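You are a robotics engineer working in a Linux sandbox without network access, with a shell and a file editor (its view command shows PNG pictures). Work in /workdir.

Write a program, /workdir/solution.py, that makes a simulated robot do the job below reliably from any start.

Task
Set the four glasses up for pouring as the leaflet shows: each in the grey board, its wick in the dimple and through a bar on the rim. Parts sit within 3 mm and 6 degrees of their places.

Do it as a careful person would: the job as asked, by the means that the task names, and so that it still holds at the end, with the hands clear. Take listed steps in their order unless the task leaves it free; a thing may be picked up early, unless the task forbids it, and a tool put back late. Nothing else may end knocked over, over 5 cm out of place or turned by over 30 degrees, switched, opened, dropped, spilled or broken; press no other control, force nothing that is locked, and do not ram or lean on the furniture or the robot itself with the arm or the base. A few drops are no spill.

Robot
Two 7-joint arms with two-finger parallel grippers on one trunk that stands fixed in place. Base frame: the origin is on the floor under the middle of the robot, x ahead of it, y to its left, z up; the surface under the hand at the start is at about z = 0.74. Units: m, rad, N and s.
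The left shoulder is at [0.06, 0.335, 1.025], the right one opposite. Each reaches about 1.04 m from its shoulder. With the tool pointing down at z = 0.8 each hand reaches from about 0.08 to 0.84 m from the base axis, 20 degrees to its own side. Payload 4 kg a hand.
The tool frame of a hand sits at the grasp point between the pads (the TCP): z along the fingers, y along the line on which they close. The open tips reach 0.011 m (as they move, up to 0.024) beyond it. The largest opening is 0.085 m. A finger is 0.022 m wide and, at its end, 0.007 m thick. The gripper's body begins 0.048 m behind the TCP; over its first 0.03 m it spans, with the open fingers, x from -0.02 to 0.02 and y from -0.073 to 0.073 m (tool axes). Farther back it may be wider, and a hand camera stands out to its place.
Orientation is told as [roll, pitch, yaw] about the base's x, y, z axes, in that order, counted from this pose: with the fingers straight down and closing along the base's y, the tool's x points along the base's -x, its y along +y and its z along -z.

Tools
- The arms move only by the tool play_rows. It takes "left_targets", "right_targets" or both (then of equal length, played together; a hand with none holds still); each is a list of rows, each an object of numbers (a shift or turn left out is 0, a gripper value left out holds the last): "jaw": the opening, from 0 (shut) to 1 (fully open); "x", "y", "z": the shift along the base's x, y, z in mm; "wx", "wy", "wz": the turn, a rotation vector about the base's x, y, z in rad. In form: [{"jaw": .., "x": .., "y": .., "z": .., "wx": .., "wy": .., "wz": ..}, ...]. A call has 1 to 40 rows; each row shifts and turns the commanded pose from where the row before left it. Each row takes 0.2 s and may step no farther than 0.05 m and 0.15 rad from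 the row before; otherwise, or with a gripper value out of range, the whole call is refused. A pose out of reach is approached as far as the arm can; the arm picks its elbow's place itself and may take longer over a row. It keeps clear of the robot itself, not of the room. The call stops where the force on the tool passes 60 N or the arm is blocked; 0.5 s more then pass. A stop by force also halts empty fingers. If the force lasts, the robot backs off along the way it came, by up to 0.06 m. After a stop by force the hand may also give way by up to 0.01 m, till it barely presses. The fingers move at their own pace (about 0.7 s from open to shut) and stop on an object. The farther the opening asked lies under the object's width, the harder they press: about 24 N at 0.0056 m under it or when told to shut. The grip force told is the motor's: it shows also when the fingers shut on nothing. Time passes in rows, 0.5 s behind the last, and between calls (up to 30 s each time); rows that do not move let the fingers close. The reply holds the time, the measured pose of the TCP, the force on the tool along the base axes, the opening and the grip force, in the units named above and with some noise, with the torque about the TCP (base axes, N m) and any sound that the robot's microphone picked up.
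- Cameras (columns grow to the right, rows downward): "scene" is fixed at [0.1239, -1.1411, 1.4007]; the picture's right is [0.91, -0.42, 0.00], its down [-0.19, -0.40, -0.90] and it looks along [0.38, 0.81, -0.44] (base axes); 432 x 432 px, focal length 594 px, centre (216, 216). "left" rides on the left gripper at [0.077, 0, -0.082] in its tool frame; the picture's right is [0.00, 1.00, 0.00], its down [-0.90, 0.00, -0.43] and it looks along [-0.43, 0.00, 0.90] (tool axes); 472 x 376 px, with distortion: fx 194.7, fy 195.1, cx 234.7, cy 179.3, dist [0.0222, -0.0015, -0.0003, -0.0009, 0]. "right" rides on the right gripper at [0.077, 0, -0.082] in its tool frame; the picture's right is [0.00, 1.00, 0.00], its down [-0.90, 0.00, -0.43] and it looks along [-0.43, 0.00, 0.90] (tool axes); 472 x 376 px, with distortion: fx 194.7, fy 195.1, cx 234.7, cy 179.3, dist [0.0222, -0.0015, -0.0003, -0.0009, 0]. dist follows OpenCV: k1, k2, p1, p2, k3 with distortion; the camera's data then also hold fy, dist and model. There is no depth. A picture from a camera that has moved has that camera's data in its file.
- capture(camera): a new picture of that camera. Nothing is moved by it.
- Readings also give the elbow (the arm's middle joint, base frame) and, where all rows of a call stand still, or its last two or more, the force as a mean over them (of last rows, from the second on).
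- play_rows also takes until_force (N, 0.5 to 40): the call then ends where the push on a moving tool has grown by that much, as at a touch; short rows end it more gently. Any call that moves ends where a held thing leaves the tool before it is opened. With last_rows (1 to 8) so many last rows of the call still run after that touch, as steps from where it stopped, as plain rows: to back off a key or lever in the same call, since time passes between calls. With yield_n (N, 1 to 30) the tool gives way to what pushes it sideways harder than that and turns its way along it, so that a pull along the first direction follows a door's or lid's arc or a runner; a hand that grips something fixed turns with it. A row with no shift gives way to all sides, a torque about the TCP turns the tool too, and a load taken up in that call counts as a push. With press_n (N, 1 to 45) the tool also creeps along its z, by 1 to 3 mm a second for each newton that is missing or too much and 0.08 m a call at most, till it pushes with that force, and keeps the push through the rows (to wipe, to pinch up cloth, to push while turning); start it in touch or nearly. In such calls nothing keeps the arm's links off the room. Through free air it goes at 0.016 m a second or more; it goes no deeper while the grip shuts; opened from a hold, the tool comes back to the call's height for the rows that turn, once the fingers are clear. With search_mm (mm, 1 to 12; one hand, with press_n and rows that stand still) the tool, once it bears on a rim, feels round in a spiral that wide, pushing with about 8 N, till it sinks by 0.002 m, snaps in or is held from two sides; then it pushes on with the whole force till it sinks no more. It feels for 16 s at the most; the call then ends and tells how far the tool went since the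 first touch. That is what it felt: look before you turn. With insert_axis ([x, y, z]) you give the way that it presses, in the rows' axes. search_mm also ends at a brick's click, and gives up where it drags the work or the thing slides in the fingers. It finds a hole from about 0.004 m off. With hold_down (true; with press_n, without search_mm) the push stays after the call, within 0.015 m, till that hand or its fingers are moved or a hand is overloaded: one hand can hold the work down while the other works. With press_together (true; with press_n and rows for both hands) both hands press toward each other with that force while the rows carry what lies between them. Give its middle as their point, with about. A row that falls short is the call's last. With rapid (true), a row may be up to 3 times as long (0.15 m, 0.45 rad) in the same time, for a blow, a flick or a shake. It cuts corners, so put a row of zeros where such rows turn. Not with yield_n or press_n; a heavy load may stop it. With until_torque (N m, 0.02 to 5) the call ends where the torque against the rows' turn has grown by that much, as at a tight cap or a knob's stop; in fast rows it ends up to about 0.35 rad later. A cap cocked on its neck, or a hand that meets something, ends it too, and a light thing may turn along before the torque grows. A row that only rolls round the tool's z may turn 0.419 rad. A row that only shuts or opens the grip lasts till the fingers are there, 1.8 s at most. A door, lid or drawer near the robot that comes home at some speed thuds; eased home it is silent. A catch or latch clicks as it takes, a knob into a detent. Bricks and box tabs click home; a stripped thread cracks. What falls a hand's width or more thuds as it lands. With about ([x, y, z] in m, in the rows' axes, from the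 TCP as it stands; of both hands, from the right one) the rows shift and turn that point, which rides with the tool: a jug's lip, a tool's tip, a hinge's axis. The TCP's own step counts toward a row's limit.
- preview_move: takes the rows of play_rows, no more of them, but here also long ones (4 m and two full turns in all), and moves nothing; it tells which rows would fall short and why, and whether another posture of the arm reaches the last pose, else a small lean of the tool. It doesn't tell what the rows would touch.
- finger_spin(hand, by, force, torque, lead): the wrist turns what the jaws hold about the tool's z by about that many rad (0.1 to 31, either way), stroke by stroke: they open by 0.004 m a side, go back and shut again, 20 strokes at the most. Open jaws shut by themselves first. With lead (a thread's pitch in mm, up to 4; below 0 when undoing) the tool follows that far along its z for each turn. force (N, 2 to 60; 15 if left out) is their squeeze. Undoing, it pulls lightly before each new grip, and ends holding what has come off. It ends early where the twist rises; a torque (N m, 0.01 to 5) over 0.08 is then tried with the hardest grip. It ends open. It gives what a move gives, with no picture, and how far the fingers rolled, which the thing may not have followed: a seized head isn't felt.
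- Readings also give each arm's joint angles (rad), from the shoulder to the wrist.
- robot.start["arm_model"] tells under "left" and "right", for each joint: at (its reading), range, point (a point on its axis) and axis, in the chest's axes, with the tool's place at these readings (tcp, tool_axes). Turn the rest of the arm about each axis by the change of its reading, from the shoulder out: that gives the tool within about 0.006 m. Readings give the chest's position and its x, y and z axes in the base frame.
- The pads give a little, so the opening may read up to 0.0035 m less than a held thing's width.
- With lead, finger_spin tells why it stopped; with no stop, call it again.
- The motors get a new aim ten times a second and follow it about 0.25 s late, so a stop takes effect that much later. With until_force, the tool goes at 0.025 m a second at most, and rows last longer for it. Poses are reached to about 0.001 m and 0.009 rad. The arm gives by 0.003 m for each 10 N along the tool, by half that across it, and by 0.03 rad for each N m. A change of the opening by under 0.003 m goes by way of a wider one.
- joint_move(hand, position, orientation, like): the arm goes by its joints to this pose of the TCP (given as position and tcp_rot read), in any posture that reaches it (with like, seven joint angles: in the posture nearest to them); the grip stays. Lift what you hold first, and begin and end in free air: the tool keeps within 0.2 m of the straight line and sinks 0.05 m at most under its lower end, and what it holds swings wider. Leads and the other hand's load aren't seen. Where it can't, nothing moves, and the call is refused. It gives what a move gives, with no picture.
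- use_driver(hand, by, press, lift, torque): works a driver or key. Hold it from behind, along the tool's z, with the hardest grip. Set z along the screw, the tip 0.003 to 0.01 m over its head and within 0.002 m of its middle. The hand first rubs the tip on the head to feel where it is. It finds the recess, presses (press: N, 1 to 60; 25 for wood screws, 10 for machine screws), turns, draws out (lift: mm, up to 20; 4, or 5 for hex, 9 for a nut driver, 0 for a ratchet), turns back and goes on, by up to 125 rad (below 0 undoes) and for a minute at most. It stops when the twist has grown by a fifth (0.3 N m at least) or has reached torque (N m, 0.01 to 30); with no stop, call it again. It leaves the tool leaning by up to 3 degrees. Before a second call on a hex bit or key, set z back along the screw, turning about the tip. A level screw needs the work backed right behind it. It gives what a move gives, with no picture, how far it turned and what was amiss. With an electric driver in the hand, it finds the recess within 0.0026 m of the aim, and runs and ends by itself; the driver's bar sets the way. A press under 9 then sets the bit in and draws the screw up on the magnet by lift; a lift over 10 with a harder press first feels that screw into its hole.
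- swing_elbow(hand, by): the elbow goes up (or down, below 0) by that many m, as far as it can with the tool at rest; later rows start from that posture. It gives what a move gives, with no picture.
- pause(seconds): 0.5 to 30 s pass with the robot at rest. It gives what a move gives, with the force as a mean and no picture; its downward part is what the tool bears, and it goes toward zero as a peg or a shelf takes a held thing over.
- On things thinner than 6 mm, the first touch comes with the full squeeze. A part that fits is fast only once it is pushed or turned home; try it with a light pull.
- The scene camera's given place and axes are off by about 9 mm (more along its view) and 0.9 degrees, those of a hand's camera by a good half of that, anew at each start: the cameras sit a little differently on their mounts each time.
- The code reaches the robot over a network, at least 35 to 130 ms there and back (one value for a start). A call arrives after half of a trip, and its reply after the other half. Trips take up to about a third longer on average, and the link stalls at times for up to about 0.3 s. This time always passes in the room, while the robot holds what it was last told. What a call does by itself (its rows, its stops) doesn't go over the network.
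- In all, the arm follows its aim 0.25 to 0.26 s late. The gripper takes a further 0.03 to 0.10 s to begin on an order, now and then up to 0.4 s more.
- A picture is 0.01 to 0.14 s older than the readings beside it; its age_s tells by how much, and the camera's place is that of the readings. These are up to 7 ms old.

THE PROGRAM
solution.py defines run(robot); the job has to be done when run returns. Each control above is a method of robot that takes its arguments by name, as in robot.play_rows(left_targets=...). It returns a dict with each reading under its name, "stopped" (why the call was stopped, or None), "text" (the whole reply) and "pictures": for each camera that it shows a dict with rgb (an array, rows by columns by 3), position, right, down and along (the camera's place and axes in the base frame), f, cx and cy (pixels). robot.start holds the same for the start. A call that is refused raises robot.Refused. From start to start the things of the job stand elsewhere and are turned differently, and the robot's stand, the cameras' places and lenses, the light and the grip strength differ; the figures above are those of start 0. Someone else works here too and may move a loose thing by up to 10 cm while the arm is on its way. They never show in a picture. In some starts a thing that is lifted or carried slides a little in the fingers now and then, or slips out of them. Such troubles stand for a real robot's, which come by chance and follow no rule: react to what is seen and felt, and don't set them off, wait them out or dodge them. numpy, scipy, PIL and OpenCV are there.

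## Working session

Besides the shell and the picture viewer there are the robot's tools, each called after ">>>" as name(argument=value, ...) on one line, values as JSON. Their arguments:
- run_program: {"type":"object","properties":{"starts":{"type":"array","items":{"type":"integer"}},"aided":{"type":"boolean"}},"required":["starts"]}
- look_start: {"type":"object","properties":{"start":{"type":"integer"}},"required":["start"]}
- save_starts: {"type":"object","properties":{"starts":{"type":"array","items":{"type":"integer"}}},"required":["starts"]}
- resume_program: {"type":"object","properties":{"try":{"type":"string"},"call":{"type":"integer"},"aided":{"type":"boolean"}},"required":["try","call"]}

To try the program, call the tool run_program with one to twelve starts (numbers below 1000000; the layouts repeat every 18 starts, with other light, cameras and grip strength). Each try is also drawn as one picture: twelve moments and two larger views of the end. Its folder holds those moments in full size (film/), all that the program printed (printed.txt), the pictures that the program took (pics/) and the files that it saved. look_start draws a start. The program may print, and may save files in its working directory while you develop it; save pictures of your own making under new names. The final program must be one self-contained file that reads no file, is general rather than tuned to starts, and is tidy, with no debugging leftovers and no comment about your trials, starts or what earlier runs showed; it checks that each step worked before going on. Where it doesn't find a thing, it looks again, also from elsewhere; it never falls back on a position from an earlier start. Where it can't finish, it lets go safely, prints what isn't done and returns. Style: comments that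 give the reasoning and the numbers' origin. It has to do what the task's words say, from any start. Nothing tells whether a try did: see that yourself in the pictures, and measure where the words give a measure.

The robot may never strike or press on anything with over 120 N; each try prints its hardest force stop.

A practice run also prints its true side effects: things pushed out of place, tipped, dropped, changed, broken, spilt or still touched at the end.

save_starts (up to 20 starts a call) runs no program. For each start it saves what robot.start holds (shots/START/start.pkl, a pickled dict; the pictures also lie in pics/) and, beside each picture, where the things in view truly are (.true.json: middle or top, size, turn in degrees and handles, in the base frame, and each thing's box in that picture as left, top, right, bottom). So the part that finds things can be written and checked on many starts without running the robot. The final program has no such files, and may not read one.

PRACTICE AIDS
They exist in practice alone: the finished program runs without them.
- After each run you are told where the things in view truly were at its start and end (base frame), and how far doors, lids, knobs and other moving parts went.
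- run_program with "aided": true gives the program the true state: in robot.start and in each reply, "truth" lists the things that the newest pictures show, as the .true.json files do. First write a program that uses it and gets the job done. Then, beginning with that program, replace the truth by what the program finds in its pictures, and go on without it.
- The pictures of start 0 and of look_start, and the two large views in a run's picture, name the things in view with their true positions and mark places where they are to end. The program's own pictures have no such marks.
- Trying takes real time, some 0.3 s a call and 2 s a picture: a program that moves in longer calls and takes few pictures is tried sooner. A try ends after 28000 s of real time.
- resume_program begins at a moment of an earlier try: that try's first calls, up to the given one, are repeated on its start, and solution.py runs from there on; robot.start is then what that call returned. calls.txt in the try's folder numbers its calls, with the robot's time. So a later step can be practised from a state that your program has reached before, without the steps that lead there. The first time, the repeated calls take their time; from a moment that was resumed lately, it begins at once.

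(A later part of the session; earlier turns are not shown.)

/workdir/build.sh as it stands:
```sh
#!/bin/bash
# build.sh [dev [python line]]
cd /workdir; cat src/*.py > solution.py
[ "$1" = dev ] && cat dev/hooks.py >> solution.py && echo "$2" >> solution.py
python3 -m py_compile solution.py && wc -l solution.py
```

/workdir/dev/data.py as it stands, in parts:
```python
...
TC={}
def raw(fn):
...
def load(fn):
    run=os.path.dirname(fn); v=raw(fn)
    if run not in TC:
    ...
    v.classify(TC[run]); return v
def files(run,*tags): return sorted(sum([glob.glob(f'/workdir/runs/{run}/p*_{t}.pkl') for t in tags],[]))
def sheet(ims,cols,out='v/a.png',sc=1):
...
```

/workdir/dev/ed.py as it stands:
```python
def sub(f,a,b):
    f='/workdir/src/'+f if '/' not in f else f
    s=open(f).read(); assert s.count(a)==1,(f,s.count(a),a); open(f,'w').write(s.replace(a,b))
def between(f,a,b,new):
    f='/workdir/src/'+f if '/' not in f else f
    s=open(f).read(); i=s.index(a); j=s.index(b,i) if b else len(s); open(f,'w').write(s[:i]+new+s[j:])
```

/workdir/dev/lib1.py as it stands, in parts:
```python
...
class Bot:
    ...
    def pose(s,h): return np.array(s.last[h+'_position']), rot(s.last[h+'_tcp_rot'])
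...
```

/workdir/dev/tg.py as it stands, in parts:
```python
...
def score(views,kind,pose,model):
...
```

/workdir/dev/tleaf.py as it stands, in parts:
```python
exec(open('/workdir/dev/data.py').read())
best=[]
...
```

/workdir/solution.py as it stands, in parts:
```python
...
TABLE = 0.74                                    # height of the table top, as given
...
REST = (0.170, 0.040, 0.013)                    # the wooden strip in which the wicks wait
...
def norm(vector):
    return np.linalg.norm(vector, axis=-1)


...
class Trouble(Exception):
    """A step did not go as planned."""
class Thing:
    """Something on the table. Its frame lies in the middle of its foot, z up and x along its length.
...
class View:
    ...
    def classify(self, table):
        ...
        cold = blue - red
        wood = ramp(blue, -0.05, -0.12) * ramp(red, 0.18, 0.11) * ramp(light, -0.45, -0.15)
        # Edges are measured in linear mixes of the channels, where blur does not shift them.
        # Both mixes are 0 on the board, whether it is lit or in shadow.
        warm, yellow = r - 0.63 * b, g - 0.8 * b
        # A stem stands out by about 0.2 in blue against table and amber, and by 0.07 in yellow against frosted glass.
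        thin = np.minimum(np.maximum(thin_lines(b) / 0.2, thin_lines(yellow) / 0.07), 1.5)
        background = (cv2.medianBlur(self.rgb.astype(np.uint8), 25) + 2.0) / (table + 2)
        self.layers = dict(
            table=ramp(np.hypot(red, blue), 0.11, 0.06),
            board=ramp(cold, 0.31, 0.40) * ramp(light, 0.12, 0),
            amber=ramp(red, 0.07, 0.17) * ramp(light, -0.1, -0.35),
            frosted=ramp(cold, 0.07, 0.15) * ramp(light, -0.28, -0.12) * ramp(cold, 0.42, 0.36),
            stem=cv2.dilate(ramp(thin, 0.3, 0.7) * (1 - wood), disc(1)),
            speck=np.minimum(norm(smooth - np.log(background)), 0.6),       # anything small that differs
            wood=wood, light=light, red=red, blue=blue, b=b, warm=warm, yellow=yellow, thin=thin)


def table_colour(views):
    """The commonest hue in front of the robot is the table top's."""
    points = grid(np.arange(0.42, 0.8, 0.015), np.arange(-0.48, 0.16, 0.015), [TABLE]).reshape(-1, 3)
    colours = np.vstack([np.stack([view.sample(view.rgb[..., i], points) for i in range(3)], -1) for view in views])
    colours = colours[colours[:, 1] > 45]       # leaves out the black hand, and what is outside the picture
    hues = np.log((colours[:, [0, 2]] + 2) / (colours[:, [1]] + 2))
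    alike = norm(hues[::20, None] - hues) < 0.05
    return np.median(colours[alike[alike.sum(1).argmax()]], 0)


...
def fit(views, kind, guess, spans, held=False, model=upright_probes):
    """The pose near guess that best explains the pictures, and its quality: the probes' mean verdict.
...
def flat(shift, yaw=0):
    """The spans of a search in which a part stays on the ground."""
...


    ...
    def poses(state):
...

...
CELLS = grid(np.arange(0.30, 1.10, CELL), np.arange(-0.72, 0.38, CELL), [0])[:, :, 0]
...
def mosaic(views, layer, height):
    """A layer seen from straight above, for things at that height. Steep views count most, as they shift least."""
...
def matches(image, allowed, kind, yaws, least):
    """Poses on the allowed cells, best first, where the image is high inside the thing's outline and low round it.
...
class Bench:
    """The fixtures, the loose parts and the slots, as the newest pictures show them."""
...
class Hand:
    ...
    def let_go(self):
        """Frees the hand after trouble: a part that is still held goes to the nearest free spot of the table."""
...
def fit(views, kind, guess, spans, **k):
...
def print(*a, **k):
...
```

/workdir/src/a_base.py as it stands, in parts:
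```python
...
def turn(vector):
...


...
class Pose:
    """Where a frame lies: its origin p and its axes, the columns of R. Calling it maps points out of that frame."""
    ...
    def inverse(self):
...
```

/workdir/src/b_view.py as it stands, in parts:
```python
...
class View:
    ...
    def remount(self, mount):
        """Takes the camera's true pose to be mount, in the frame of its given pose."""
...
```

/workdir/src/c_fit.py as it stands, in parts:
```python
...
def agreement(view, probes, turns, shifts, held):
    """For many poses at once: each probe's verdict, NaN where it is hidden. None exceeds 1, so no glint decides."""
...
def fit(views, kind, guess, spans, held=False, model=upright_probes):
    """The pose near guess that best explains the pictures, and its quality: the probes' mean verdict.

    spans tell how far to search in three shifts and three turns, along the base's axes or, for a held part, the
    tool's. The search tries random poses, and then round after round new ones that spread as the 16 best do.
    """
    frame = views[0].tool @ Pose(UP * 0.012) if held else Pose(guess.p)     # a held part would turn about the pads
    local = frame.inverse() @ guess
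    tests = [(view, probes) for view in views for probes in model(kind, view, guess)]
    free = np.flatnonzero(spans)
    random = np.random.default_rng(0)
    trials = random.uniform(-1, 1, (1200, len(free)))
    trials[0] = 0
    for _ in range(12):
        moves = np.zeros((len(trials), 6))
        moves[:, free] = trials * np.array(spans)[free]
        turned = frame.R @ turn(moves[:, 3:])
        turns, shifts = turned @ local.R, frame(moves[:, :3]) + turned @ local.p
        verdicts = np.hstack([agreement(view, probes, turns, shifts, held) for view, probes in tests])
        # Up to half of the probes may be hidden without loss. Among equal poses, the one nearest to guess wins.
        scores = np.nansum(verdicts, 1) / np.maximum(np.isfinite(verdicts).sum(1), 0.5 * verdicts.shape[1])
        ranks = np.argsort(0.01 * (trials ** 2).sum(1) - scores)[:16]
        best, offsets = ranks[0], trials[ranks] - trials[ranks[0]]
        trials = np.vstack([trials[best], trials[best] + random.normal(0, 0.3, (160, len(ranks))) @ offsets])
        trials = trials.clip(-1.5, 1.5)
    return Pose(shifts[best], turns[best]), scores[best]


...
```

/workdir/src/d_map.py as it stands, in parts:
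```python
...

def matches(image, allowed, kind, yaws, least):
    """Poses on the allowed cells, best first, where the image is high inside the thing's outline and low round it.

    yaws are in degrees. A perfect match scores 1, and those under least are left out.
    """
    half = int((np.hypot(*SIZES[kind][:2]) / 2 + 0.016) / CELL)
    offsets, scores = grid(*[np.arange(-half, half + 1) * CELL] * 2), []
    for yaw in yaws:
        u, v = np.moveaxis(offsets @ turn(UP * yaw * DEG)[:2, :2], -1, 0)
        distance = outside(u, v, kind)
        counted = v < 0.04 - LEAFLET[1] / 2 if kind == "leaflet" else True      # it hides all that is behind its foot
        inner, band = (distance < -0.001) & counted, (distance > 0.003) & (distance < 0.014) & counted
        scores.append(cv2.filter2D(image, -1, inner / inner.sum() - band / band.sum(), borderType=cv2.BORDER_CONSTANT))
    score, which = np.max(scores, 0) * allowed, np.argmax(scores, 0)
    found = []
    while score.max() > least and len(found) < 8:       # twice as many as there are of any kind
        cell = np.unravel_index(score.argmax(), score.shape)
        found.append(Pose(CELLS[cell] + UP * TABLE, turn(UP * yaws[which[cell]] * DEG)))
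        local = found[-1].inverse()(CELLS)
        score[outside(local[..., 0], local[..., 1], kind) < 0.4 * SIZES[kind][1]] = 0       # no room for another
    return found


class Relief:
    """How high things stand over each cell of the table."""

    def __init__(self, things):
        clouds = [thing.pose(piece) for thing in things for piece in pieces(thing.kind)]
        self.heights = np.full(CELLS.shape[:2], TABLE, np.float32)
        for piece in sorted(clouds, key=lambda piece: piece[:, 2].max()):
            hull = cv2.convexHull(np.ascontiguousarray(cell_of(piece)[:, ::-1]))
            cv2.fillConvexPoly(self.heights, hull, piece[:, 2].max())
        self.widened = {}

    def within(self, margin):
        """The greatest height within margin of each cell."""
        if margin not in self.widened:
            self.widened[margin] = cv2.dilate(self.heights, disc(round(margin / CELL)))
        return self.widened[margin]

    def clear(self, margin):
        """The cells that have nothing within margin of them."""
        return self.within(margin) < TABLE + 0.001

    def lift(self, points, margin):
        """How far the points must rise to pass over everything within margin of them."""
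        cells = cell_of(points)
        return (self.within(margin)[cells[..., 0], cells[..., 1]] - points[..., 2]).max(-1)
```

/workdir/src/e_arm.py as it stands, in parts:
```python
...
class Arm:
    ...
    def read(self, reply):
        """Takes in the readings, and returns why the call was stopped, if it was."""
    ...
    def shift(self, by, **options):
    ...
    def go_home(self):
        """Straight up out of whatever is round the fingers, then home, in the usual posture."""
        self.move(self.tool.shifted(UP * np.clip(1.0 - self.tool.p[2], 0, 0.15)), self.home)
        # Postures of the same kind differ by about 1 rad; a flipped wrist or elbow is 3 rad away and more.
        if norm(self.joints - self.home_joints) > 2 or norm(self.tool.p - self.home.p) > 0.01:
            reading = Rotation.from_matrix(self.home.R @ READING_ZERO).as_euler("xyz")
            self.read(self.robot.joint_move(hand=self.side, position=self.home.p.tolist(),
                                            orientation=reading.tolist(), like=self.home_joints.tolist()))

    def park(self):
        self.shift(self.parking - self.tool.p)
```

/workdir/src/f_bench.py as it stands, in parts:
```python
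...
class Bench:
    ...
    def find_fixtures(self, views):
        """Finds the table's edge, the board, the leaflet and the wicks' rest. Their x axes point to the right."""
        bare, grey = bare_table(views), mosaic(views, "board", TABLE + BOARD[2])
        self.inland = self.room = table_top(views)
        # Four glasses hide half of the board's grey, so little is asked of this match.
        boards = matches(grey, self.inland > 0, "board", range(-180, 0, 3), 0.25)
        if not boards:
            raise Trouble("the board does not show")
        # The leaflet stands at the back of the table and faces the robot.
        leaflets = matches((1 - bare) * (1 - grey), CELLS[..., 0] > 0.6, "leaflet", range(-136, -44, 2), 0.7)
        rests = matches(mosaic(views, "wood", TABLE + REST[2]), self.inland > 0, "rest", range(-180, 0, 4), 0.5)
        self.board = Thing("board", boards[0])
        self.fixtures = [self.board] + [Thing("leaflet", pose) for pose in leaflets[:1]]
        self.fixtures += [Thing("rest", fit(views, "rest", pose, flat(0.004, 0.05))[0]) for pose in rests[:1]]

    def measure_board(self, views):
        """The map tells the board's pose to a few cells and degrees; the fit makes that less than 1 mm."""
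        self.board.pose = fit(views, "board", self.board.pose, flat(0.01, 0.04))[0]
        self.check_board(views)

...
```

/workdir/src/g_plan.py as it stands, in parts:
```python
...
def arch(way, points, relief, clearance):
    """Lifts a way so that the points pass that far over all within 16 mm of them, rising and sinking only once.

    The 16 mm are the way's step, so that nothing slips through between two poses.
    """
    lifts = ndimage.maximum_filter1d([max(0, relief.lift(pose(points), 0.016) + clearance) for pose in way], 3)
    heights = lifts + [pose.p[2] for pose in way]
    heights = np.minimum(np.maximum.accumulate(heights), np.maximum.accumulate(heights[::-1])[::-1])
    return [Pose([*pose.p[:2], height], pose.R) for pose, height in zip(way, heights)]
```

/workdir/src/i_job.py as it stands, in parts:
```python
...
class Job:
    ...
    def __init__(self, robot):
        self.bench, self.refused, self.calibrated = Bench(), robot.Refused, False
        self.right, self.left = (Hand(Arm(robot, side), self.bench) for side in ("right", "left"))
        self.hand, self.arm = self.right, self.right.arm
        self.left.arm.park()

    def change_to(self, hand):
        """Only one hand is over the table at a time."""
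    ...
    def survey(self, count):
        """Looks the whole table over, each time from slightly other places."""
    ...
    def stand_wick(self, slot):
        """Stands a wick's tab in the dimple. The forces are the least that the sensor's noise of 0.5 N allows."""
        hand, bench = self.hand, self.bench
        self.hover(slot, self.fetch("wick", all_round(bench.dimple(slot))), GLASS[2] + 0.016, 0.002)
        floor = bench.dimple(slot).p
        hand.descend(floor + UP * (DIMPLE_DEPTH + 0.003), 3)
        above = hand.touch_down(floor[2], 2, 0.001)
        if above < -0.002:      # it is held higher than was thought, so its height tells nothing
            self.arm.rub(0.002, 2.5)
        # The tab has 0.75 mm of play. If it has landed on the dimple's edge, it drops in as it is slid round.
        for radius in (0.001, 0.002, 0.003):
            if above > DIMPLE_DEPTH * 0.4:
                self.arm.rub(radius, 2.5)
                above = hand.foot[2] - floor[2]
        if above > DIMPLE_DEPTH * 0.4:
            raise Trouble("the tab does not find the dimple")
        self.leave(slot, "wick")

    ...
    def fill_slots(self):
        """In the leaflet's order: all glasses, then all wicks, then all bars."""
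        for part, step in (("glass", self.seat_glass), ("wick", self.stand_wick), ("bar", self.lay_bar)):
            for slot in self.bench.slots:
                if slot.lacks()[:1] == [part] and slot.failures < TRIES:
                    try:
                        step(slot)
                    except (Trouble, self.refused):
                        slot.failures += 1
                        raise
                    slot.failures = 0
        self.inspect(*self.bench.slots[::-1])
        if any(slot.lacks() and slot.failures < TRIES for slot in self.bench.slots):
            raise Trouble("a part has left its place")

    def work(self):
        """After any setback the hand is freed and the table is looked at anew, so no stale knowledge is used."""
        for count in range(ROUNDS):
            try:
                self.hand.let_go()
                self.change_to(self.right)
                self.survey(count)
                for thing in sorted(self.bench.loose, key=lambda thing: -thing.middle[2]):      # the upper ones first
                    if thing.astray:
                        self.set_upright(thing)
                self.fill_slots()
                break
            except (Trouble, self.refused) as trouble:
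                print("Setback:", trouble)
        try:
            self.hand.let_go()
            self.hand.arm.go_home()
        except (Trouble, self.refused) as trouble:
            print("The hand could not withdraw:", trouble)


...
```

```bash
cd /workdir; export OMP_NUM_THREADS=1; python3 - <<'E'
exec(open('dev/ed.py').read())
sub('e_arm.py',"# Postures of the same kind differ by about 1 rad; a flipped wrist or elbow is 3 rad away and more.","# Rows let the posture drift toward the joints' stops. Once it is 2 rad off in all, a joint move restores it.")
sub('i_job.py',"The forces are the least that the sensor's noise of 0.5 N allows.","Forces of 2 to 3 N are gentle, yet well over the noise of 0.5 N.")
sub('g_plan.py',"The 16 mm are the way's step, so that nothing slips through between two poses.","That is a little more than the way's step, so that nothing slips through between two poses.")
sub('i_job.py','''        self.bench, self.refused, self.calibrated = Bench(), robot.Refused, False
''','''        self.bench, self.calibrated = Bench(), False
        self.setbacks = (Trouble, robot.Refused, ValueError)        # the last if a spoilt picture leaves nothing to fit
''')
s=open('src/i_job.py').read().replace('(Trouble, self.refused)','self.setbacks'); open('src/i_job.py','w').write(s)
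sub('i_job.py','''        self.hand, self.arm = self.right, self.right.arm
        self.left.arm.park()
''','''        self.hand, self.arm = self.right, self.right.arm
''')
sub('i_job.py','''                self.hand.let_go()
                self.change_to(self.right)
                self.survey(count)
''','''                self.hand.let_go()
                self.change_to(self.right)
                self.left.arm.park()
                self.survey(count)
''')
sub('e_arm.py','''    def park(self):
        self.shift(self.parking - self.tool.p)
''','''    def park(self):
        """Leaves the table to the other arm."""
        if norm(self.parking - self.tool.p) > 0.01:
            self.shift(self.parking - self.tool.p)
''')
E
./build.sh; awk 'length>120{print FILENAME": "FNR}' src/*.py; grep -n -i "trial\|start \|starts\|debug\|earlier\|todo" solution.py; python3 - <<'E'
import ast,re
s=open('/workdir/solution.py').read(); t=ast.parse(s)
names=[n.name for n in ast.walk(t) if isinstance(n,(ast.FunctionDef,ast.ClassDef))]+[x.id for n in t.body if isinstance(n,ast.Assign) for g in n.targets for x in ast.walk(g) if isinstance(x,ast.Name)]
print([n for n in set(names) if len(re.findall(r'\b'+n+r'\b',s))<2])
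for f in ast.walk(t):
    if isinstance(f,ast.FunctionDef):
        loads={n.id for n in ast.walk(f) if isinstance(n,ast.Name) and isinstance(n.ctx,ast.Load)}
        un=[n.id for n in ast.walk(f) if isinstance(n,ast.Name) and isinstance(n.ctx,ast.Store) and n.id not in loads and n.id!='_']+[a.arg for a in f.args.args if a.arg not in loads and a.arg!='self']
        if un: print(f.name,un)
for k in re.findall(r'(\w+)=',s[s.index('self.layers = dict('):s.index('def table_colour')]): print(k,s.count(f'"{k}"'),end='; ')
E
sed -n '/- the job$/,$p' solution.py | head -75
```

```text
1579 solution.py
325:        starts, ends = piece[hull], piece[np.roll(hull, -1)]
326:        normals = np.cross(starts - eye, ends - eye)
328:        cones.append((starts, ends, normals, norm(shadow[hull] - shadow[np.roll(hull, -1)])))
329:    starts, ends, normals, lengths = map(np.concatenate, zip(*cones))
333:    points, normals = starts[edge] + (ends - starts)[edge] * (places % 1)[:, None], normals[edge]
424:    trials = random.uniform(-1, 1, (1200, len(free)))
425:    trials[0] = 0
427:        moves = np.zeros((len(trials), 6))
428:        moves[:, free] = trials * np.array(spans)[free]
434:        ranks = np.argsort(0.01 * (trials ** 2).sum(1) - scores)[:16]
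435:        best, offsets = ranks[0], trials[ranks] - trials[ranks[0]]
436:        trials = np.vstack([trials[best], trials[best] + random.normal(0, 0.3, (160, len(ranks))) @ offsets])
437:        trials = trials.clip(-1.5, 1.5)
720:    """Poses that lead from start to end in steps of at most that length and 0.11 rad (a row may turn 0.15)."""
1171:        start = self.arm.tool
['__matmul__', 'run', '__call__']
table 2; board 12; amber 7; frosted 8; stem 1; speck 1; wood 3; light 1; red 2; blue 2; b 5; warm 2; yellow 1; thin 1; # ------------------------------------------------------------------------------------------------------ the job

# Hand places from which the camera sees the whole table, each part from two places or more.
SURVEY = ((0.46, -0.45), (0.46, -0.19), (0.46, 0.07), (0.68, 0.06), (0.68, -0.19), (0.68, -0.45))
# Azimuth, lean, place along the board and height over the table. Turning the hand about
# tells a fault of the camera's seat from a fault of the board's place.
CALIBRATION = ((0, 20, 0, 0.24), (-60, 10, 0.06, 0.27), (0, 5, -0.04, 0.25), (80, 10, 0, 0.26),
               (120, -5, 0.04, 0.27), (40, 25, -0.05, 0.25))
AROUND = ((-0.11, 0), (-0.02, 0.12), (0.09, 0), (-0.02, -0.12))      # camera places round a suspect
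TRIES = 6           # setbacks in a row, after which a slot is left as it is
ROUNDS = 30         # setbacks in all


class Job:
    """The right hand does the job, so only its camera is calibrated. The left brings it what it cannot reach."""

    def __init__(self, robot):
        self.bench, self.calibrated = Bench(), False
        self.setbacks = (Trouble, robot.Refused, ValueError)        # the last if a spoilt picture leaves nothing to fit
        self.right, self.left = (Hand(Arm(robot, side), self.bench) for side in ("right", "left"))
        self.hand, self.arm = self.right, self.right.arm

    def change_to(self, hand):
        """Only one hand is over the table at a time."""
        if hand is not self.hand:
            self.hand.arm.go_home()
            self.hand.arm.park()
            self.hand = hand
            hand.arm.go_home()

    def survey(self, count):
        """Looks the whole table over, each time from slightly other places."""
        arm, bench = self.arm, self.bench
        arm.go_home()
        offset = turn(UP * 2.4 * count) @ X * 0.025 * (count > 0)       # 2.4 rad, the golden angle, never repeats
        views = []
        for place in SURVEY:
            arm.move(Pose(np.r_[place, HOME[2]] + offset, arm.home.R), gap=FULL_GAP)
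            views.append(arm.look())
        if not self.calibrated:
            self.calibrate_camera(views)
        bench.find_fixtures(views)
        bench.measure_board(views)
        if count:
            self.inspect(*bench.slots)
        bench.find_upright(views)
        for kind in ("amber", "frosted", "bar", "wick"):        # the large first, as they would mislead about the small
            self.find_strays(kind, views)

    def find_strays(self, kind, views):
        """Takes a close look, from four sides, at each place where a missing part may be."""
        bench, dismissed = self.bench, []
        while bench.missing(kind) and len(dismissed) < 3:       # after that, a new survey is the better bet
            guesses = bench.hunches(views, kind, dismissed)
            if not guesses:
                return
            suspect = Thing(kind, guesses[0])
            close = [self.hand.look_from(np.r_[suspect.middle[:2] + offset, 0.995]) for offset in AROUND]
            pose, quality = fit_stray(close, kind, bench.hunches(close, kind, dismissed, suspect.middle) + guesses)
            if quality > SURE["stray"]:
                bench.add_stray(kind, pose, close)
            else:
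                dismissed.append(suspect)

    def set_upright(self, thing):
        """Stands a fallen, hemmed-in or far part up in the open, if one of the hands can grip it."""
        for _ in range(4):      # at worst: out of a corner, upside down to its side, stood up; one to spare
            moves = ((hand, hand.righting_move(thing)) for hand in (self.right, self.left))
            hand, move = next((entry for entry in moves if entry[1]), (None, None))
            if not move:
                return
            grasp, goal = move
            self.change_to(hand)
            hand.pick(thing, grasp)
            hand.put_on_table(goal)
```

```bash
cd /workdir; export OMP_NUM_THREADS=1; python3 - <<'E'
import re
s=open('src/c_fit.py').read()
a=s.index('    trials = random.uniform'); b=s.index('    return Pose(shifts[best]')
s=s[:a]+'''    samples = random.uniform(-1, 1, (1200, len(free)))
    samples[0] = 0
    for _ in range(12):
        moves = np.zeros((len(samples), 6))
        moves[:, free] = samples * np.array(spans)[free]
        turned = frame.R @ turn(moves[:, 3:])
        turns, shifts = turned @ local.R, frame(moves[:, :3]) + turned @ local.p
        verdicts = np.hstack([agreement(view, probes, turns, shifts, held) for view, probes in tests])
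        # Up to half of the probes may be hidden without loss. Among equal poses, the one nearest to guess wins.
        scores = np.nansum(verdicts, 1) / np.maximum(np.isfinite(verdicts).sum(1), 0.5 * verdicts.shape[1])
        ranks = np.argsort(0.01 * (samples ** 2).sum(1) - scores)[:16]
        best, offsets = ranks[0], samples[ranks] - samples[ranks[0]]
        samples = np.vstack([samples[best], samples[best] + random.normal(0, 0.3, (160, len(ranks))) @ offsets])
        samples = samples.clip(-1.5, 1.5)
'''+s[b:]
open('src/c_fit.py','w').write(s)
E
./build.sh; cat > dev/tmargin.py <<'E'
exec(open('/workdir/dev/data.py').read())
src=open('/workdir/src/d_map.py').read()
exec(src[src.index('def matches'):src.index('class Relief')].replace('    found = []','    found = []; TOP[kind]=score.max()'))
exec(open('/workdir/src/f_bench.py').read())
TOP={}
for run in sorted(os.listdir('/workdir/runs')):
    if run<'017': continue
    fs=files(run,'survey')
    if len(fs)<6 or not fs[0].endswith('p001_survey.pkl'): continue
    try:
        vs=[load(f) for f in fs[:6]]
        later=files(run,'calibrate_camera','refind','inspect'); m=raw(files(run,'refind','inspect')[0]); 
        mount=m.nominal.inverse()@m.camera
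        [v.remount(mount) for v in vs]
    except Exception as e: continue
    b=Bench(); b.find_fixtures(vs)
    L=[t for t in b.fixtures if t.kind=='leaflet']; T=[t for v in vs for t in v.truth if t['name']=='leaflet']
    print(run,{k:round(float(s),2) for k,s in TOP.items()},((L[0].pose.p-T[0]['centre'])[:2]*1e3).round() if L and T else None, TC['/workdir/runs/'+run].round(),flush=True)
E
timeout 560 python3 dev/tmargin.py
```

```text
1579 solution.py
017_start0 {'board': 0.95, 'leaflet': 0.97, 'rest': 0.67} [6. 1.] [170. 136. 104.]
017_start1 {'board': 0.98, 'leaflet': 0.89, 'rest': 0.72} [5. 3.] [159. 121.  93.]
017_start2 {'board': 0.98, 'leaflet': 0.94, 'rest': 0.64} [ 6. -1.] [142. 116.  85.]
017_start3 {'board': 0.97, 'leaflet': 0.95, 'rest': 0.69} [ 6. -1.] [180. 152. 125.]
018_start4 {'board': 0.98, 'leaflet': 0.89, 'rest': 0.76} [ 6. -1.] [125. 108.  92.]
018_start5 {'board': 0.98, 'leaflet': 0.85, 'rest': 0.74} [6. 2.] [137. 113.  97.]
018_start7 {'board': 0.97, 'leaflet': 0.93, 'rest': 0.75} [3. 5.] [134. 106.  84.]
019_start7 {'board': 0.96, 'leaflet': 0.94, 'rest': 0.77} [5. 2.] [127. 101.  81.]
020_start11 {'board': 0.96, 'leaflet': 0.95, 'rest': 0.75} [ 4. -1.] [106.  89.  71.]
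020_start13 {'board': 0.98, 'leaflet': 0.93, 'rest': 0.75} [4. 0.] [149. 132. 111.]
020_start9 {'board': 0.98, 'leaflet': 0.92, 'rest': 0.62} [ 5. -1.] [151. 130. 103.]
021_start14 {'board': 0.98, 'leaflet': 0.91, 'rest': 0.76} [4. 1.] [142. 116.  94.]
021_start16 {'board': 0.97, 'leaflet': 0.93, 'rest': 0.75} [4. 0.] [134. 115. 101.]
023_start101 {'board': 0.96, 'leaflet': 0.96, 'rest': 0.72} [ 4. -1.] [166. 140. 110.]
023_start102 {'board': 0.96, 'leaflet': 0.97, 'rest': 0.7} [6. 2.] [185. 151. 127.]
023_start104 {'board': 0.98, 'leaflet': 0.9, 'rest': 0.69} [ 4. -1.] [180. 151. 120.]
024_start5 {'board': 0.98, 'leaflet': 0.86, 'rest': 0.73} [6. 4.] [128. 105.  90.]
025_start1 {'board': 0.98, 'leaflet': 0.89, 'rest': 0.73} [5. 3.] [161. 123.  95.]
025_start2 {'board': 0.98, 'leaflet': 0.94, 'rest': 0.66} [ 6. -1.] [142. 116.  85.]
025_start21 {'board': 0.96, 'leaflet': 0.96, 'rest': 0.73} [ 6. -1.] [195. 159. 129.]
026_start1 {'board': 0.53, 'leaflet': 0.9, 'rest': 0.78} [5. 3.] [158. 121.  93.]
027_start1 {'board': 0.52, 'leaflet': 0.9, 'rest': 0.75} [5. 3.] [175. 136. 105.]
028_start19 {'board': 0.98, 'leaflet': 0.9, 'rest': 0.72} [5. 3.] [126. 106.  83.]
028_start20 {'board': 0.98, 'leaflet': 0.91, 'rest': 0.72} [4. 0.] [147. 124. 104.]
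028_start22 {'board': 0.98, 'leaflet': 0.9, 'rest': 0.77} [ 4. -1.] [121. 107.  90.]
029_start22 {'board': 0.98, 'leaflet': 0.9, 'rest': 0.77} [ 4. -1.] [119. 105.  88.]
029_start33 {'board': 0.98, 'leaflet': 0.9, 'rest': 0.63} [6. 0.] [156. 125.  98.]
029_start35 {'board': 0.98, 'leaflet': 0.94, 'rest': 0.76} [4. 1.] [133. 108.  88.]
030_start40 {'board': 0.98, 'leaflet': 0.91, 'rest': 0.77} [ 6. -1.] [130. 110.  87.]
030_start53 {'board': 0.97, 'leaflet': 0.96, 'rest': 0.76} [4. 1.] [142. 122. 102.]
030_start58 {'board': 0.98, 'leaflet': 0.89, 'rest': 0.77} [ 4. -3.] [119. 101.  88.]
031_start200 {'board': 0.98, 'leaflet': 0.94, 'rest': 0.65} [6. 0.] [179. 153. 127.]
031_start201 {'board': 0.97, 'leaflet': 0.92, 'rest': 0.77} [ 4. -1.] [131. 111.  97.]
031_start203 {'board': 0.98, 'leaflet': 0.85, 'rest': 0.68} [6. 2.] [161. 127. 100.]
031_start204 {'board': 0.95, 'leaflet': 0.95, 'rest': 0.77} [5. 0.] [141. 119.  98.]
031_start205 {'board': 0.97, 'leaflet': 0.93, 'rest': 0.7} [5. 4.] [167. 135. 105.]
```

```bash
cd /workdir; export OMP_NUM_THREADS=1; python3 - <<'E'
exec(open('dev/ed.py').read())
between('f_bench.py','        # The leaflet stands at the back','    def measure_board','''        # The leaflet stands at the back of the table and faces the robot.
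        leaflets = matches((1 - bare) * (1 - grey), CELLS[..., 0] > 0.6, "leaflet", range(-136, -44, 2), 0.6)
        # Pockets and wicks take a quarter from the rest's score; two bars in a row would score 0.36.
        rests = matches(mosaic(views, "wood", TABLE + REST[2]), self.inland > 0, "rest", range(-180, 0, 4), 0.45)
        self.board = Thing("board", boards[0])
        found = [self.board] + [Thing("leaflet", pose) for pose in leaflets[:1]]
        found += [Thing("rest", fit(views, "rest", pose, flat(0.004, 0.05))[0]) for pose in rests[:1]]
        # An obstacle that does not show this time is still kept clear of.
        self.fixtures = list({thing.kind: thing for thing in self.fixtures + found}.values())

''')
sub('i_job.py','''        bench.measure_board(views)
''','''        if len(bench.fixtures) < 3 and count < 2:       # what three surveys do not show is not there
            raise Trouble("the leaflet or the wicks' rest does not show")
        bench.measure_board(views)
''')
E
./build.sh; awk 'length>120{print FILENAME": "FNR}' src/*.py; python3 dev/tequal.py old/src_030 src | tail -4; cp solution.py old/final_032.py
```

```text
1584 solution.py
(16, 3) (16, 3) 0.19855731908136054
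(16, 3) (16, 3) 0.9606052931879772
(16, 3) (16, 3) 0.23912053640900988
[{'name': 'pouring board', 'centre': [0.63, -0.22, 0.752], 'size': [0.33, 0.092, 0.025], 'yaw': -90.0, 'tilt': 0, 'foot_top_z': [0.74, 0.765]}]
```

>>> run_program(starts=[206,207,208,209])

```text
start 206: the program ran to its end; ended at 849 s after 517 calls; force stops 0; side effects: none; picture: runs/032_start206/film.png
truly, at the start (base frame, m): amber glass middle [0.514, 0.097, 0.769], turned -6.0 degrees; tabbed wick middle [0.537, -0.087, 0.795], turned -96.0 degrees; wick bar middle [0.485, -0.316, 0.747], turned -177.0 degrees; frosted glass middle [0.691, 0.108, 0.769], turned -167.0 degrees; tabbed wick middle [0.533, -0.129, 0.795], turned -96.0 degrees; wick bar middle [0.627, -0.439, 0.747], turned -173.0 degrees; frosted glass middle [0.611, 0.173, 0.769], turned 38.0 degrees; tabbed wick middle [0.528, -0.171, 0.795], turned -96.0 degrees; wick bar middle [0.734, -0.426, 0.747], turned 133.0 degrees; amber glass middle [0.778, 0.146, 0.769], turned -60.0 degrees; tabbed wick middle [0.524, -0.213, 0.795], turned -96.0 degrees; wick bar middle [0.626, -0.342, 0.747], turned -166.0 degrees; wick rest middle [0.53, -0.15, 0.746], turned -96.0 degrees; pouring board middle [0.63, -0.12, 0.752], turned -90.0 degrees; gift tray middle [0.602, 0.425, 0.755], turned -90.0 degrees; leaflet middle [0.893, -0.145, 0.873], turned -96.0 degrees
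truly, at the end (base frame, m): amber glass middle [0.631, 0.0, 0.781], turned -5.0 degrees; tabbed wick middle [0.631, 0.0, 0.803], turned -39.0 degrees; wick bar middle [0.631, 0.001, 0.811], turned -180.0 degrees; frosted glass middle [0.629, -0.08, 0.781], turned -128.0 degrees; tabbed wick middle [0.629, -0.08, 0.804], turned -159.0 degrees; wick bar middle [0.628, -0.161, 0.811], turned -180.0 degrees; frosted glass middle [0.629, -0.16, 0.781], turned 78.0 degrees; tabbed wick middle [0.63, -0.161, 0.803], turned -62.0 degrees; wick bar middle [0.63, -0.241, 0.811], turned -180.0 degrees; amber glass middle [0.63, -0.241, 0.781], turned 45.0 degrees; tabbed wick middle [0.63, -0.241, 0.803], turned -99.0 degrees; wick bar middle [0.628, -0.079, 0.811], turned -180.0 degrees; wick rest middle [0.53, -0.15, 0.746], turned -96.0 degrees; pouring board middle [0.63, -0.12, 0.752], turned -90.0 degrees; gift tray middle [0.602, 0.425, 0.755], turned -90.0 degrees
Setback: the amber glass is not where it was
All four glasses are set up.

start 207: the program ran to its end; ended at 783 s after 529 calls; force stops 0; side effects: none; picture: runs/032_start207/film.png
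truly, at the start (base frame, m): amber glass middle [0.433, -0.258, 0.769], turned 89.0 degrees; tabbed wick middle [0.5, -0.234, 0.795], turned -88.0 degrees; wick bar middle [0.557, -0.443, 0.747], turned -65.0 degrees; frosted glass middle [0.51, 0.043, 0.769], turned -167.0 degrees; tabbed wick middle [0.501, -0.276, 0.795], turned -88.0 degrees; wick bar middle [0.759, -0.587, 0.747], turned 28.0 degrees; frosted glass middle [0.496, -0.1, 0.769], turned -117.0 degrees; tabbed wick middle [0.503, -0.318, 0.795], turned -88.0 degrees; wick bar middle [0.656, -0.529, 0.747], turned 163.0 degrees; amber glass middle [0.632, 0.061, 0.769], turned 122.0 degrees; tabbed wick middle [0.504, -0.36, 0.795], turned -88.0 degrees; wick bar middle [0.727, -0.319, 0.747], turned -89.0 degrees; wick rest middle [0.502, -0.297, 0.746], turned -88.0 degrees; pouring board middle [0.63, -0.22, 0.752], turned -90.0 degrees; leaflet middle [0.889, -0.26, 0.873], turned -94.0 degrees; gift tray middle [0.602, 0.325, 0.755], turned -90.0 degrees
truly, at the end (base frame, m): amber glass middle [0.63, -0.34, 0.781], turned 134.0 degrees; tabbed wick middle [0.631, -0.1, 0.803], turned -43.0 degrees; wick bar middle [0.631, -0.099, 0.811], turned 0.0 degrees; frosted glass middle [0.63, -0.261, 0.781], turned -122.0 degrees; tabbed wick middle [0.629, -0.18, 0.803], turned -43.0 degrees; wick bar middle [0.63, -0.261, 0.811], turned 0.0 degrees; frosted glass middle [0.629, -0.18, 0.781], turned -73.0 degrees; tabbed wick middle [0.63, -0.261, 0.803], turned -43.0 degrees; wick bar middle [0.629, -0.18, 0.811], turned 180.0 degrees; amber glass middle [0.63, -0.1, 0.781], turned 122.0 degrees; tabbed wick middle [0.631, -0.34, 0.803], turned -87.0 degrees; wick bar middle [0.631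, -0.34, 0.811], turned 0.0 degrees; wick rest middle [0.501, -0.297, 0.746], turned -88.0 degrees; pouring board middle [0.63, -0.22, 0.752], turned -90.0 degrees; gift tray middle [0.602, 0.325, 0.755], turned -90.0 degrees
All four glasses are set up.

start 208: the program ran to its end; ended at 757 s after 481 calls; force stops 0; side effects: none; picture: runs/032_start208/film.png
truly, at the start (base frame, m): amber glass middle [0.76, 0.107, 0.769], turned 132.0 degrees; tabbed wick middle [0.555, -0.139, 0.795], turned -82.0 degrees; wick bar middle [0.615, -0.342, 0.747], turned 64.0 degrees; frosted glass middle [0.628, 0.068, 0.769], turned 30.0 degrees; tabbed wick middle [0.561, -0.181, 0.795], turned -82.0 degrees; wick bar middle [0.687, -0.43, 0.747], turned 2.0 degrees; frosted glass middle [0.62, -0.022, 0.769], turned 116.0 degrees; tabbed wick middle [0.567, -0.222, 0.795], turned -82.0 degrees; wick bar middle [0.713, -0.511, 0.747], turned -118.0 degrees; amber glass middle [0.614, 0.151, 0.769], turned 94.0 degrees; tabbed wick middle [0.573, -0.264, 0.795], turned -82.0 degrees; wick bar middle [0.833, -0.37, 0.747], turned 64.0 degrees; wick rest middle [0.564, -0.201, 0.746], turned -82.0 degrees; gift tray middle [0.702, 0.375, 0.755], turned -90.0 degrees; pouring board middle [0.73, -0.17, 0.752], turned -90.0 degrees
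truly, at the end (base frame, m): amber glass middle [0.73, -0.291, 0.781], turned 161.0 degrees; tabbed wick middle [0.731, -0.05, 0.803], turned -40.0 degrees; wick bar middle [0.731, -0.05, 0.811], turned 0.0 degrees; frosted glass middle [0.731, -0.209, 0.781], turned 75.0 degrees; tabbed wick middle [0.729, -0.129, 0.803], turned -45.0 degrees; wick bar middle [0.729, -0.13, 0.811], turned 0.0 degrees; frosted glass middle [0.73, -0.13, 0.781], turned 131.0 degrees; tabbed wick middle [0.73, -0.21, 0.803], turned -39.0 degrees; wick bar middle [0.73, -0.209, 0.811], turned 180.0 degrees; amber glass middle [0.731, -0.05, 0.781], turned 34.0 degrees; tabbed wick middle [0.731, -0.291, 0.803], turned -80.0 degrees; wick bar middle [0.731, -0.292, 0.811], turned 180.0 degrees; wick rest middle [0.564, -0.201, 0.746], turned -82.0 degrees; pouring board middle [0.73, -0.17, 0.752], turned -90.0 degrees
All four glasses are set up.

start 209: the program ran to its end; ended at 1082 s after 669 calls; force stops 0; side effects: none; picture: runs/032_start209/film.png
truly, at the start (base frame, m): amber glass middle [0.694, 0.051, 0.769], turned 147.0 degrees; tabbed wick middle [0.555, -0.215, 0.795], turned -87.0 degrees; wick bar middle [0.811, -0.286, 0.747], turned 78.0 degrees; frosted glass middle [0.596, -0.1, 0.769], turned 21.0 degrees; tabbed wick middle [0.557, -0.257, 0.795], turned -87.0 degrees; wick bar middle [0.762, -0.478, 0.747], turned 116.0 degrees; frosted glass middle [0.604, 0.021, 0.769], turned -36.0 degrees; tabbed wick middle [0.559, -0.299, 0.795], turned -87.0 degrees; wick bar middle [0.688, -0.502, 0.747], turned 22.0 degrees; amber glass middle [0.801, 0.057, 0.769], turned -44.0 degrees; tabbed wick middle [0.562, -0.341, 0.795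], turned -87.0 degrees; wick bar middle [0.557, -0.542, 0.747], turned -2.0 degrees; wick rest middle [0.558, -0.278, 0.746], turned -87.0 degrees; gift tray middle [0.702, 0.325, 0.755], turned -90.0 degrees; pouring board middle [0.73, -0.22, 0.752], turned -90.0 degrees
truly, at the end (base frame, m): amber glass middle [0.731, -0.1, 0.781], turned 154.0 degrees; tabbed wick middle [0.731, -0.099, 0.804], turned -41.0 degrees; wick bar middle [0.729, -0.339, 0.811], turned -180.0 degrees; frosted glass middle [0.73, -0.179, 0.781], turned 66.0 degrees; tabbed wick middle [0.73, -0.179, 0.803], turned -41.0 degrees; wick bar middle [0.729, -0.179, 0.811], turned 180.0 degrees; frosted glass middle [0.729, -0.26, 0.781], turned 9.0 degrees; tabbed wick middle [0.73, -0.26, 0.803], turned -42.0 degrees; wick bar middle [0.73, -0.099, 0.811], turned 0.0 degrees; amber glass middle [0.73, -0.34, 0.781], turned 18.0 degrees; tabbed wick middle [0.73, -0.34, 0.804], turned -61.0 degrees; wick bar middle [0.729, -0.259, 0.811], turned 0.0 degrees; wick rest middle [0.558, -0.278, 0.746], turned -87.0 degrees; pouring board middle [0.73, -0.22, 0.752], turned -90.0 degrees
Setback: the amber glass met something on its way down
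Setback: stopped in row 18 (right hand): the held thing left the tool; the commanded pose is now the measured one
Setback: the bar does not settle on the rim
All four glasses are set up.
```

```bash
cd /workdir; cmp solution.py old/final_032.py && echo same; ls runs/032_start209 runs/032_start209/pics | head -20; wc -l runs/032_start209/calls.txt; sed -n 1,3p runs/032_start209/calls.txt | cut -c1-250
```

```text
same
runs/032_start209:
calls.txt
film
film.png
pics
printed.txt
solution.py

runs/032_start209/pics:
000_left.json
000_left.png
000_right.json
000_right.png
000_scene.json
000_scene.png
006_right.json
006_right.png
010_right.json
010_right.png
013_right.json
669 runs/032_start209/calls.txt
1 3.6 s play_rows
2 11.0 s play_rows
3 13.0 s play_rows
```

View /workdir/runs/032_start209/film.png

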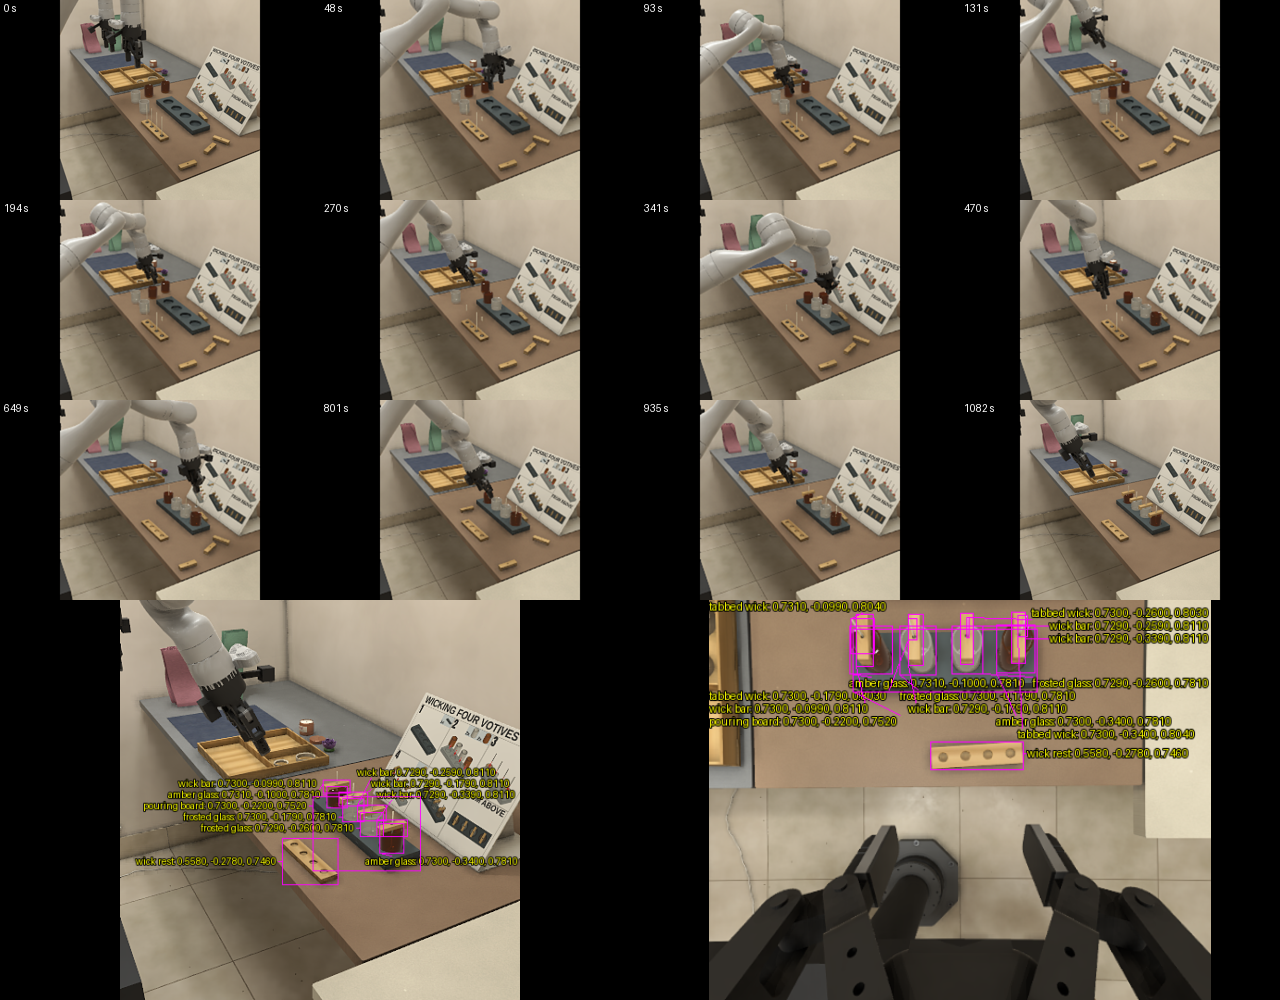

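```bash
cd /workdir; export OMP_NUM_THREADS=1; cat > dev/seq.py <<'E'
import sys,glob,json,cv2,numpy as np
run=sys.argv[1]
fs=sorted(glob.glob(f'/workdir/runs/{run}/pics/*_right.png'))
if len(sys.argv)==2:
    for f in fs:
        j=json.load(open(f[:-4]+'.json')); print(f.split('/')[-1][:3],(np.array(j['position'])*1e3).round().astype(int).tolist(),end=' | ')
else:
    ims=[]
    for n in sys.argv[2:]:
        im=cv2.imread(f'/workdir/runs/{run}/pics/{int(n):03d}_right.png')[90:340,110:360]; im=cv2.resize(im,None,fx=1.5,fy=1.5); cv2.putText(im,n,(4,18),0,.6,(0,255,0),2); ims.append(im)
    while len(ims)%4: ims.append(ims[0]*0)
    cv2.imwrite('/workdir/v/a.png',np.vstack([np.hstack(ims[i:i+4]) for i in range(0,len(ims),4)]))
E
python3 dev/seq.py 032_start209
```

```text
000 [418, -225, 1130] | 006 [496, -449, 1135] | 010 [496, -190, 1139] | 013 [497, 70, 1134] | 017 [712, 61, 1138] | 022 [715, -189, 1136] | 025 [716, -450, 1136] | 029 [730, -223, 979] | 033 [726, -281, 1008] | 036 [729, -182, 990] | 040 [727, -223, 1000] | 044 [707, -262, 1010] | 048 [728, -172, 990] | 052 [743, 51, 946] | 057 [743, 51, 887] | 067 [746, 51, 911] | 071 [776, -100, 942] | 084 [480, -434, 1135] | 088 [475, -174, 1139] | 091 [478, 89, 1134] | 095 [696, 76, 1135] | 098 [696, -172, 1137] | 102 [697, -434, 1138] | 106 [680, -218, 989] | 109 [679, 22, 992] | 113 [680, -60, 992] | 116 [680, -299, 992] | 120 [680, -379, 992] | 123 [680, -139, 992] | 127 [680, -219, 991] | 130 [680, -460, 991] | 134 [752, 26, 947] | 138 [756, 24, 887] | 147 [755, 23, 911] | 150 [782, -99, 942] | 162 [680, 20, 991] | 165 [680, -220, 990] | 168 [645, -99, 945] | 173 [646, -100, 888] | 179 [646, -99, 910] | 183 [765, -145, 941] | 190 [681, -301, 992] | 195 [679, -59, 992] | 198 [653, 21, 945] | 202 [654, 21, 886] |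 207 [653, 22, 912] | 211 [766, -225, 942] | 224 [680, -381, 992] | 227 [678, -139, 992] | 231 [831, 66, 954] | 235 [832, 67, 895] | 242 [831, 66, 917] | 249 [500, -472, 1138] | 252 [497, -216, 1135] | 255 [499, 46, 1136] | 260 [716, 35, 1137] | 263 [718, -213, 1133] | 266 [715, -473, 1138] | 270 [682, -219, 990] | 273 [680, 20, 992] | 276 [678, -59, 991] | 279 [681, -299, 991] | 283 [679, -377, 991] | 286 [679, -141, 990] | 289 [680, -218, 991] | 292 [679, -460, 992] | 296 [857, -119, 946] | 300 [859, -119, 887] | 308 [860, -120, 911] | 311 [768, -304, 947] | 322 [680, -460, 991] | 325 [680, -217, 990] | 329 [586, -248, 999] | 333 [587, -248, 940] | 340 [761, -141, 1036] | 352 [682, -218, 990] | 355 [678, 21, 993] | 358 [588, -287, 996] | 363 [590, -288, 939] | 373 [763, -218, 1037] | 392 [678, -59, 992] | 395 [682, -301, 990] | 398 [590, -330, 998] | 403 [591, -331, 940] | 412 [761, -219, 1037] | 428 [680, -379, 993] | 431 [679, -140, 989] | 434 [608, -338, 998] | 438 [607, -340, 940] | 445 [760, -300, 1036] | 462 [680, -459, 991] | 465 [679, -218, 992] | 469 [736, -483, 931] | 473 [732, -482, 872] | 482 [764, -139, 1001] | 503 [509, -429, 1136] | 506 [511, -169, 1137] | 509 [511, 90, 1135] | 512 [729, 78, 1136] | 515 [730, -169, 1137] | 519 [729, -430, 1134] | 522 [682, -221, 994] | 525 [679, 22, 992] | 528 [680, -58, 990] | 531 [682, -299, 992] | 534 [680, -381, 990] | 537 [679, -140, 992] | 541 [681, -218, 990] | 544 [680, -459, 990] | 547 [659, -96, 934] | 551 [660, -96, 873] | 564 [762, -140, 997] | 585 [681, -218, 989] | 588 [680, 20, 992] | 591 [782, -519, 932] | 595 [782, -520, 873] | 602 [764, -218, 1005] | 630 [680, -60, 992] | 633 [680, -298, 991] | 636 [605, -543, 931] | 640 [607, -543, 873] | 648 [764, -217, 996] | 666 [680, -379, 992] | 669 [680, -137, 992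] | 672 [862, -295, 923] | 676 [864, -296, 862] | 682 [714, -326, 987] | 696 [682, -220, 993] | 699 [679, -458, 990] | 702 [680, -460, 992] | 705 [682, -218, 992] | 708 [679, -138, 991] | 711 [678, -380, 992] | 714 [680, -300, 991] | 717 [680, -58, 992] | 720 [680, 21, 990] | 723 [681, -220, 992] | 
```

```bash
cd /workdir; python3 dev/seq.py 032_start209 57 67 71 150 473 482 551 564
```

```text
(no output)
```

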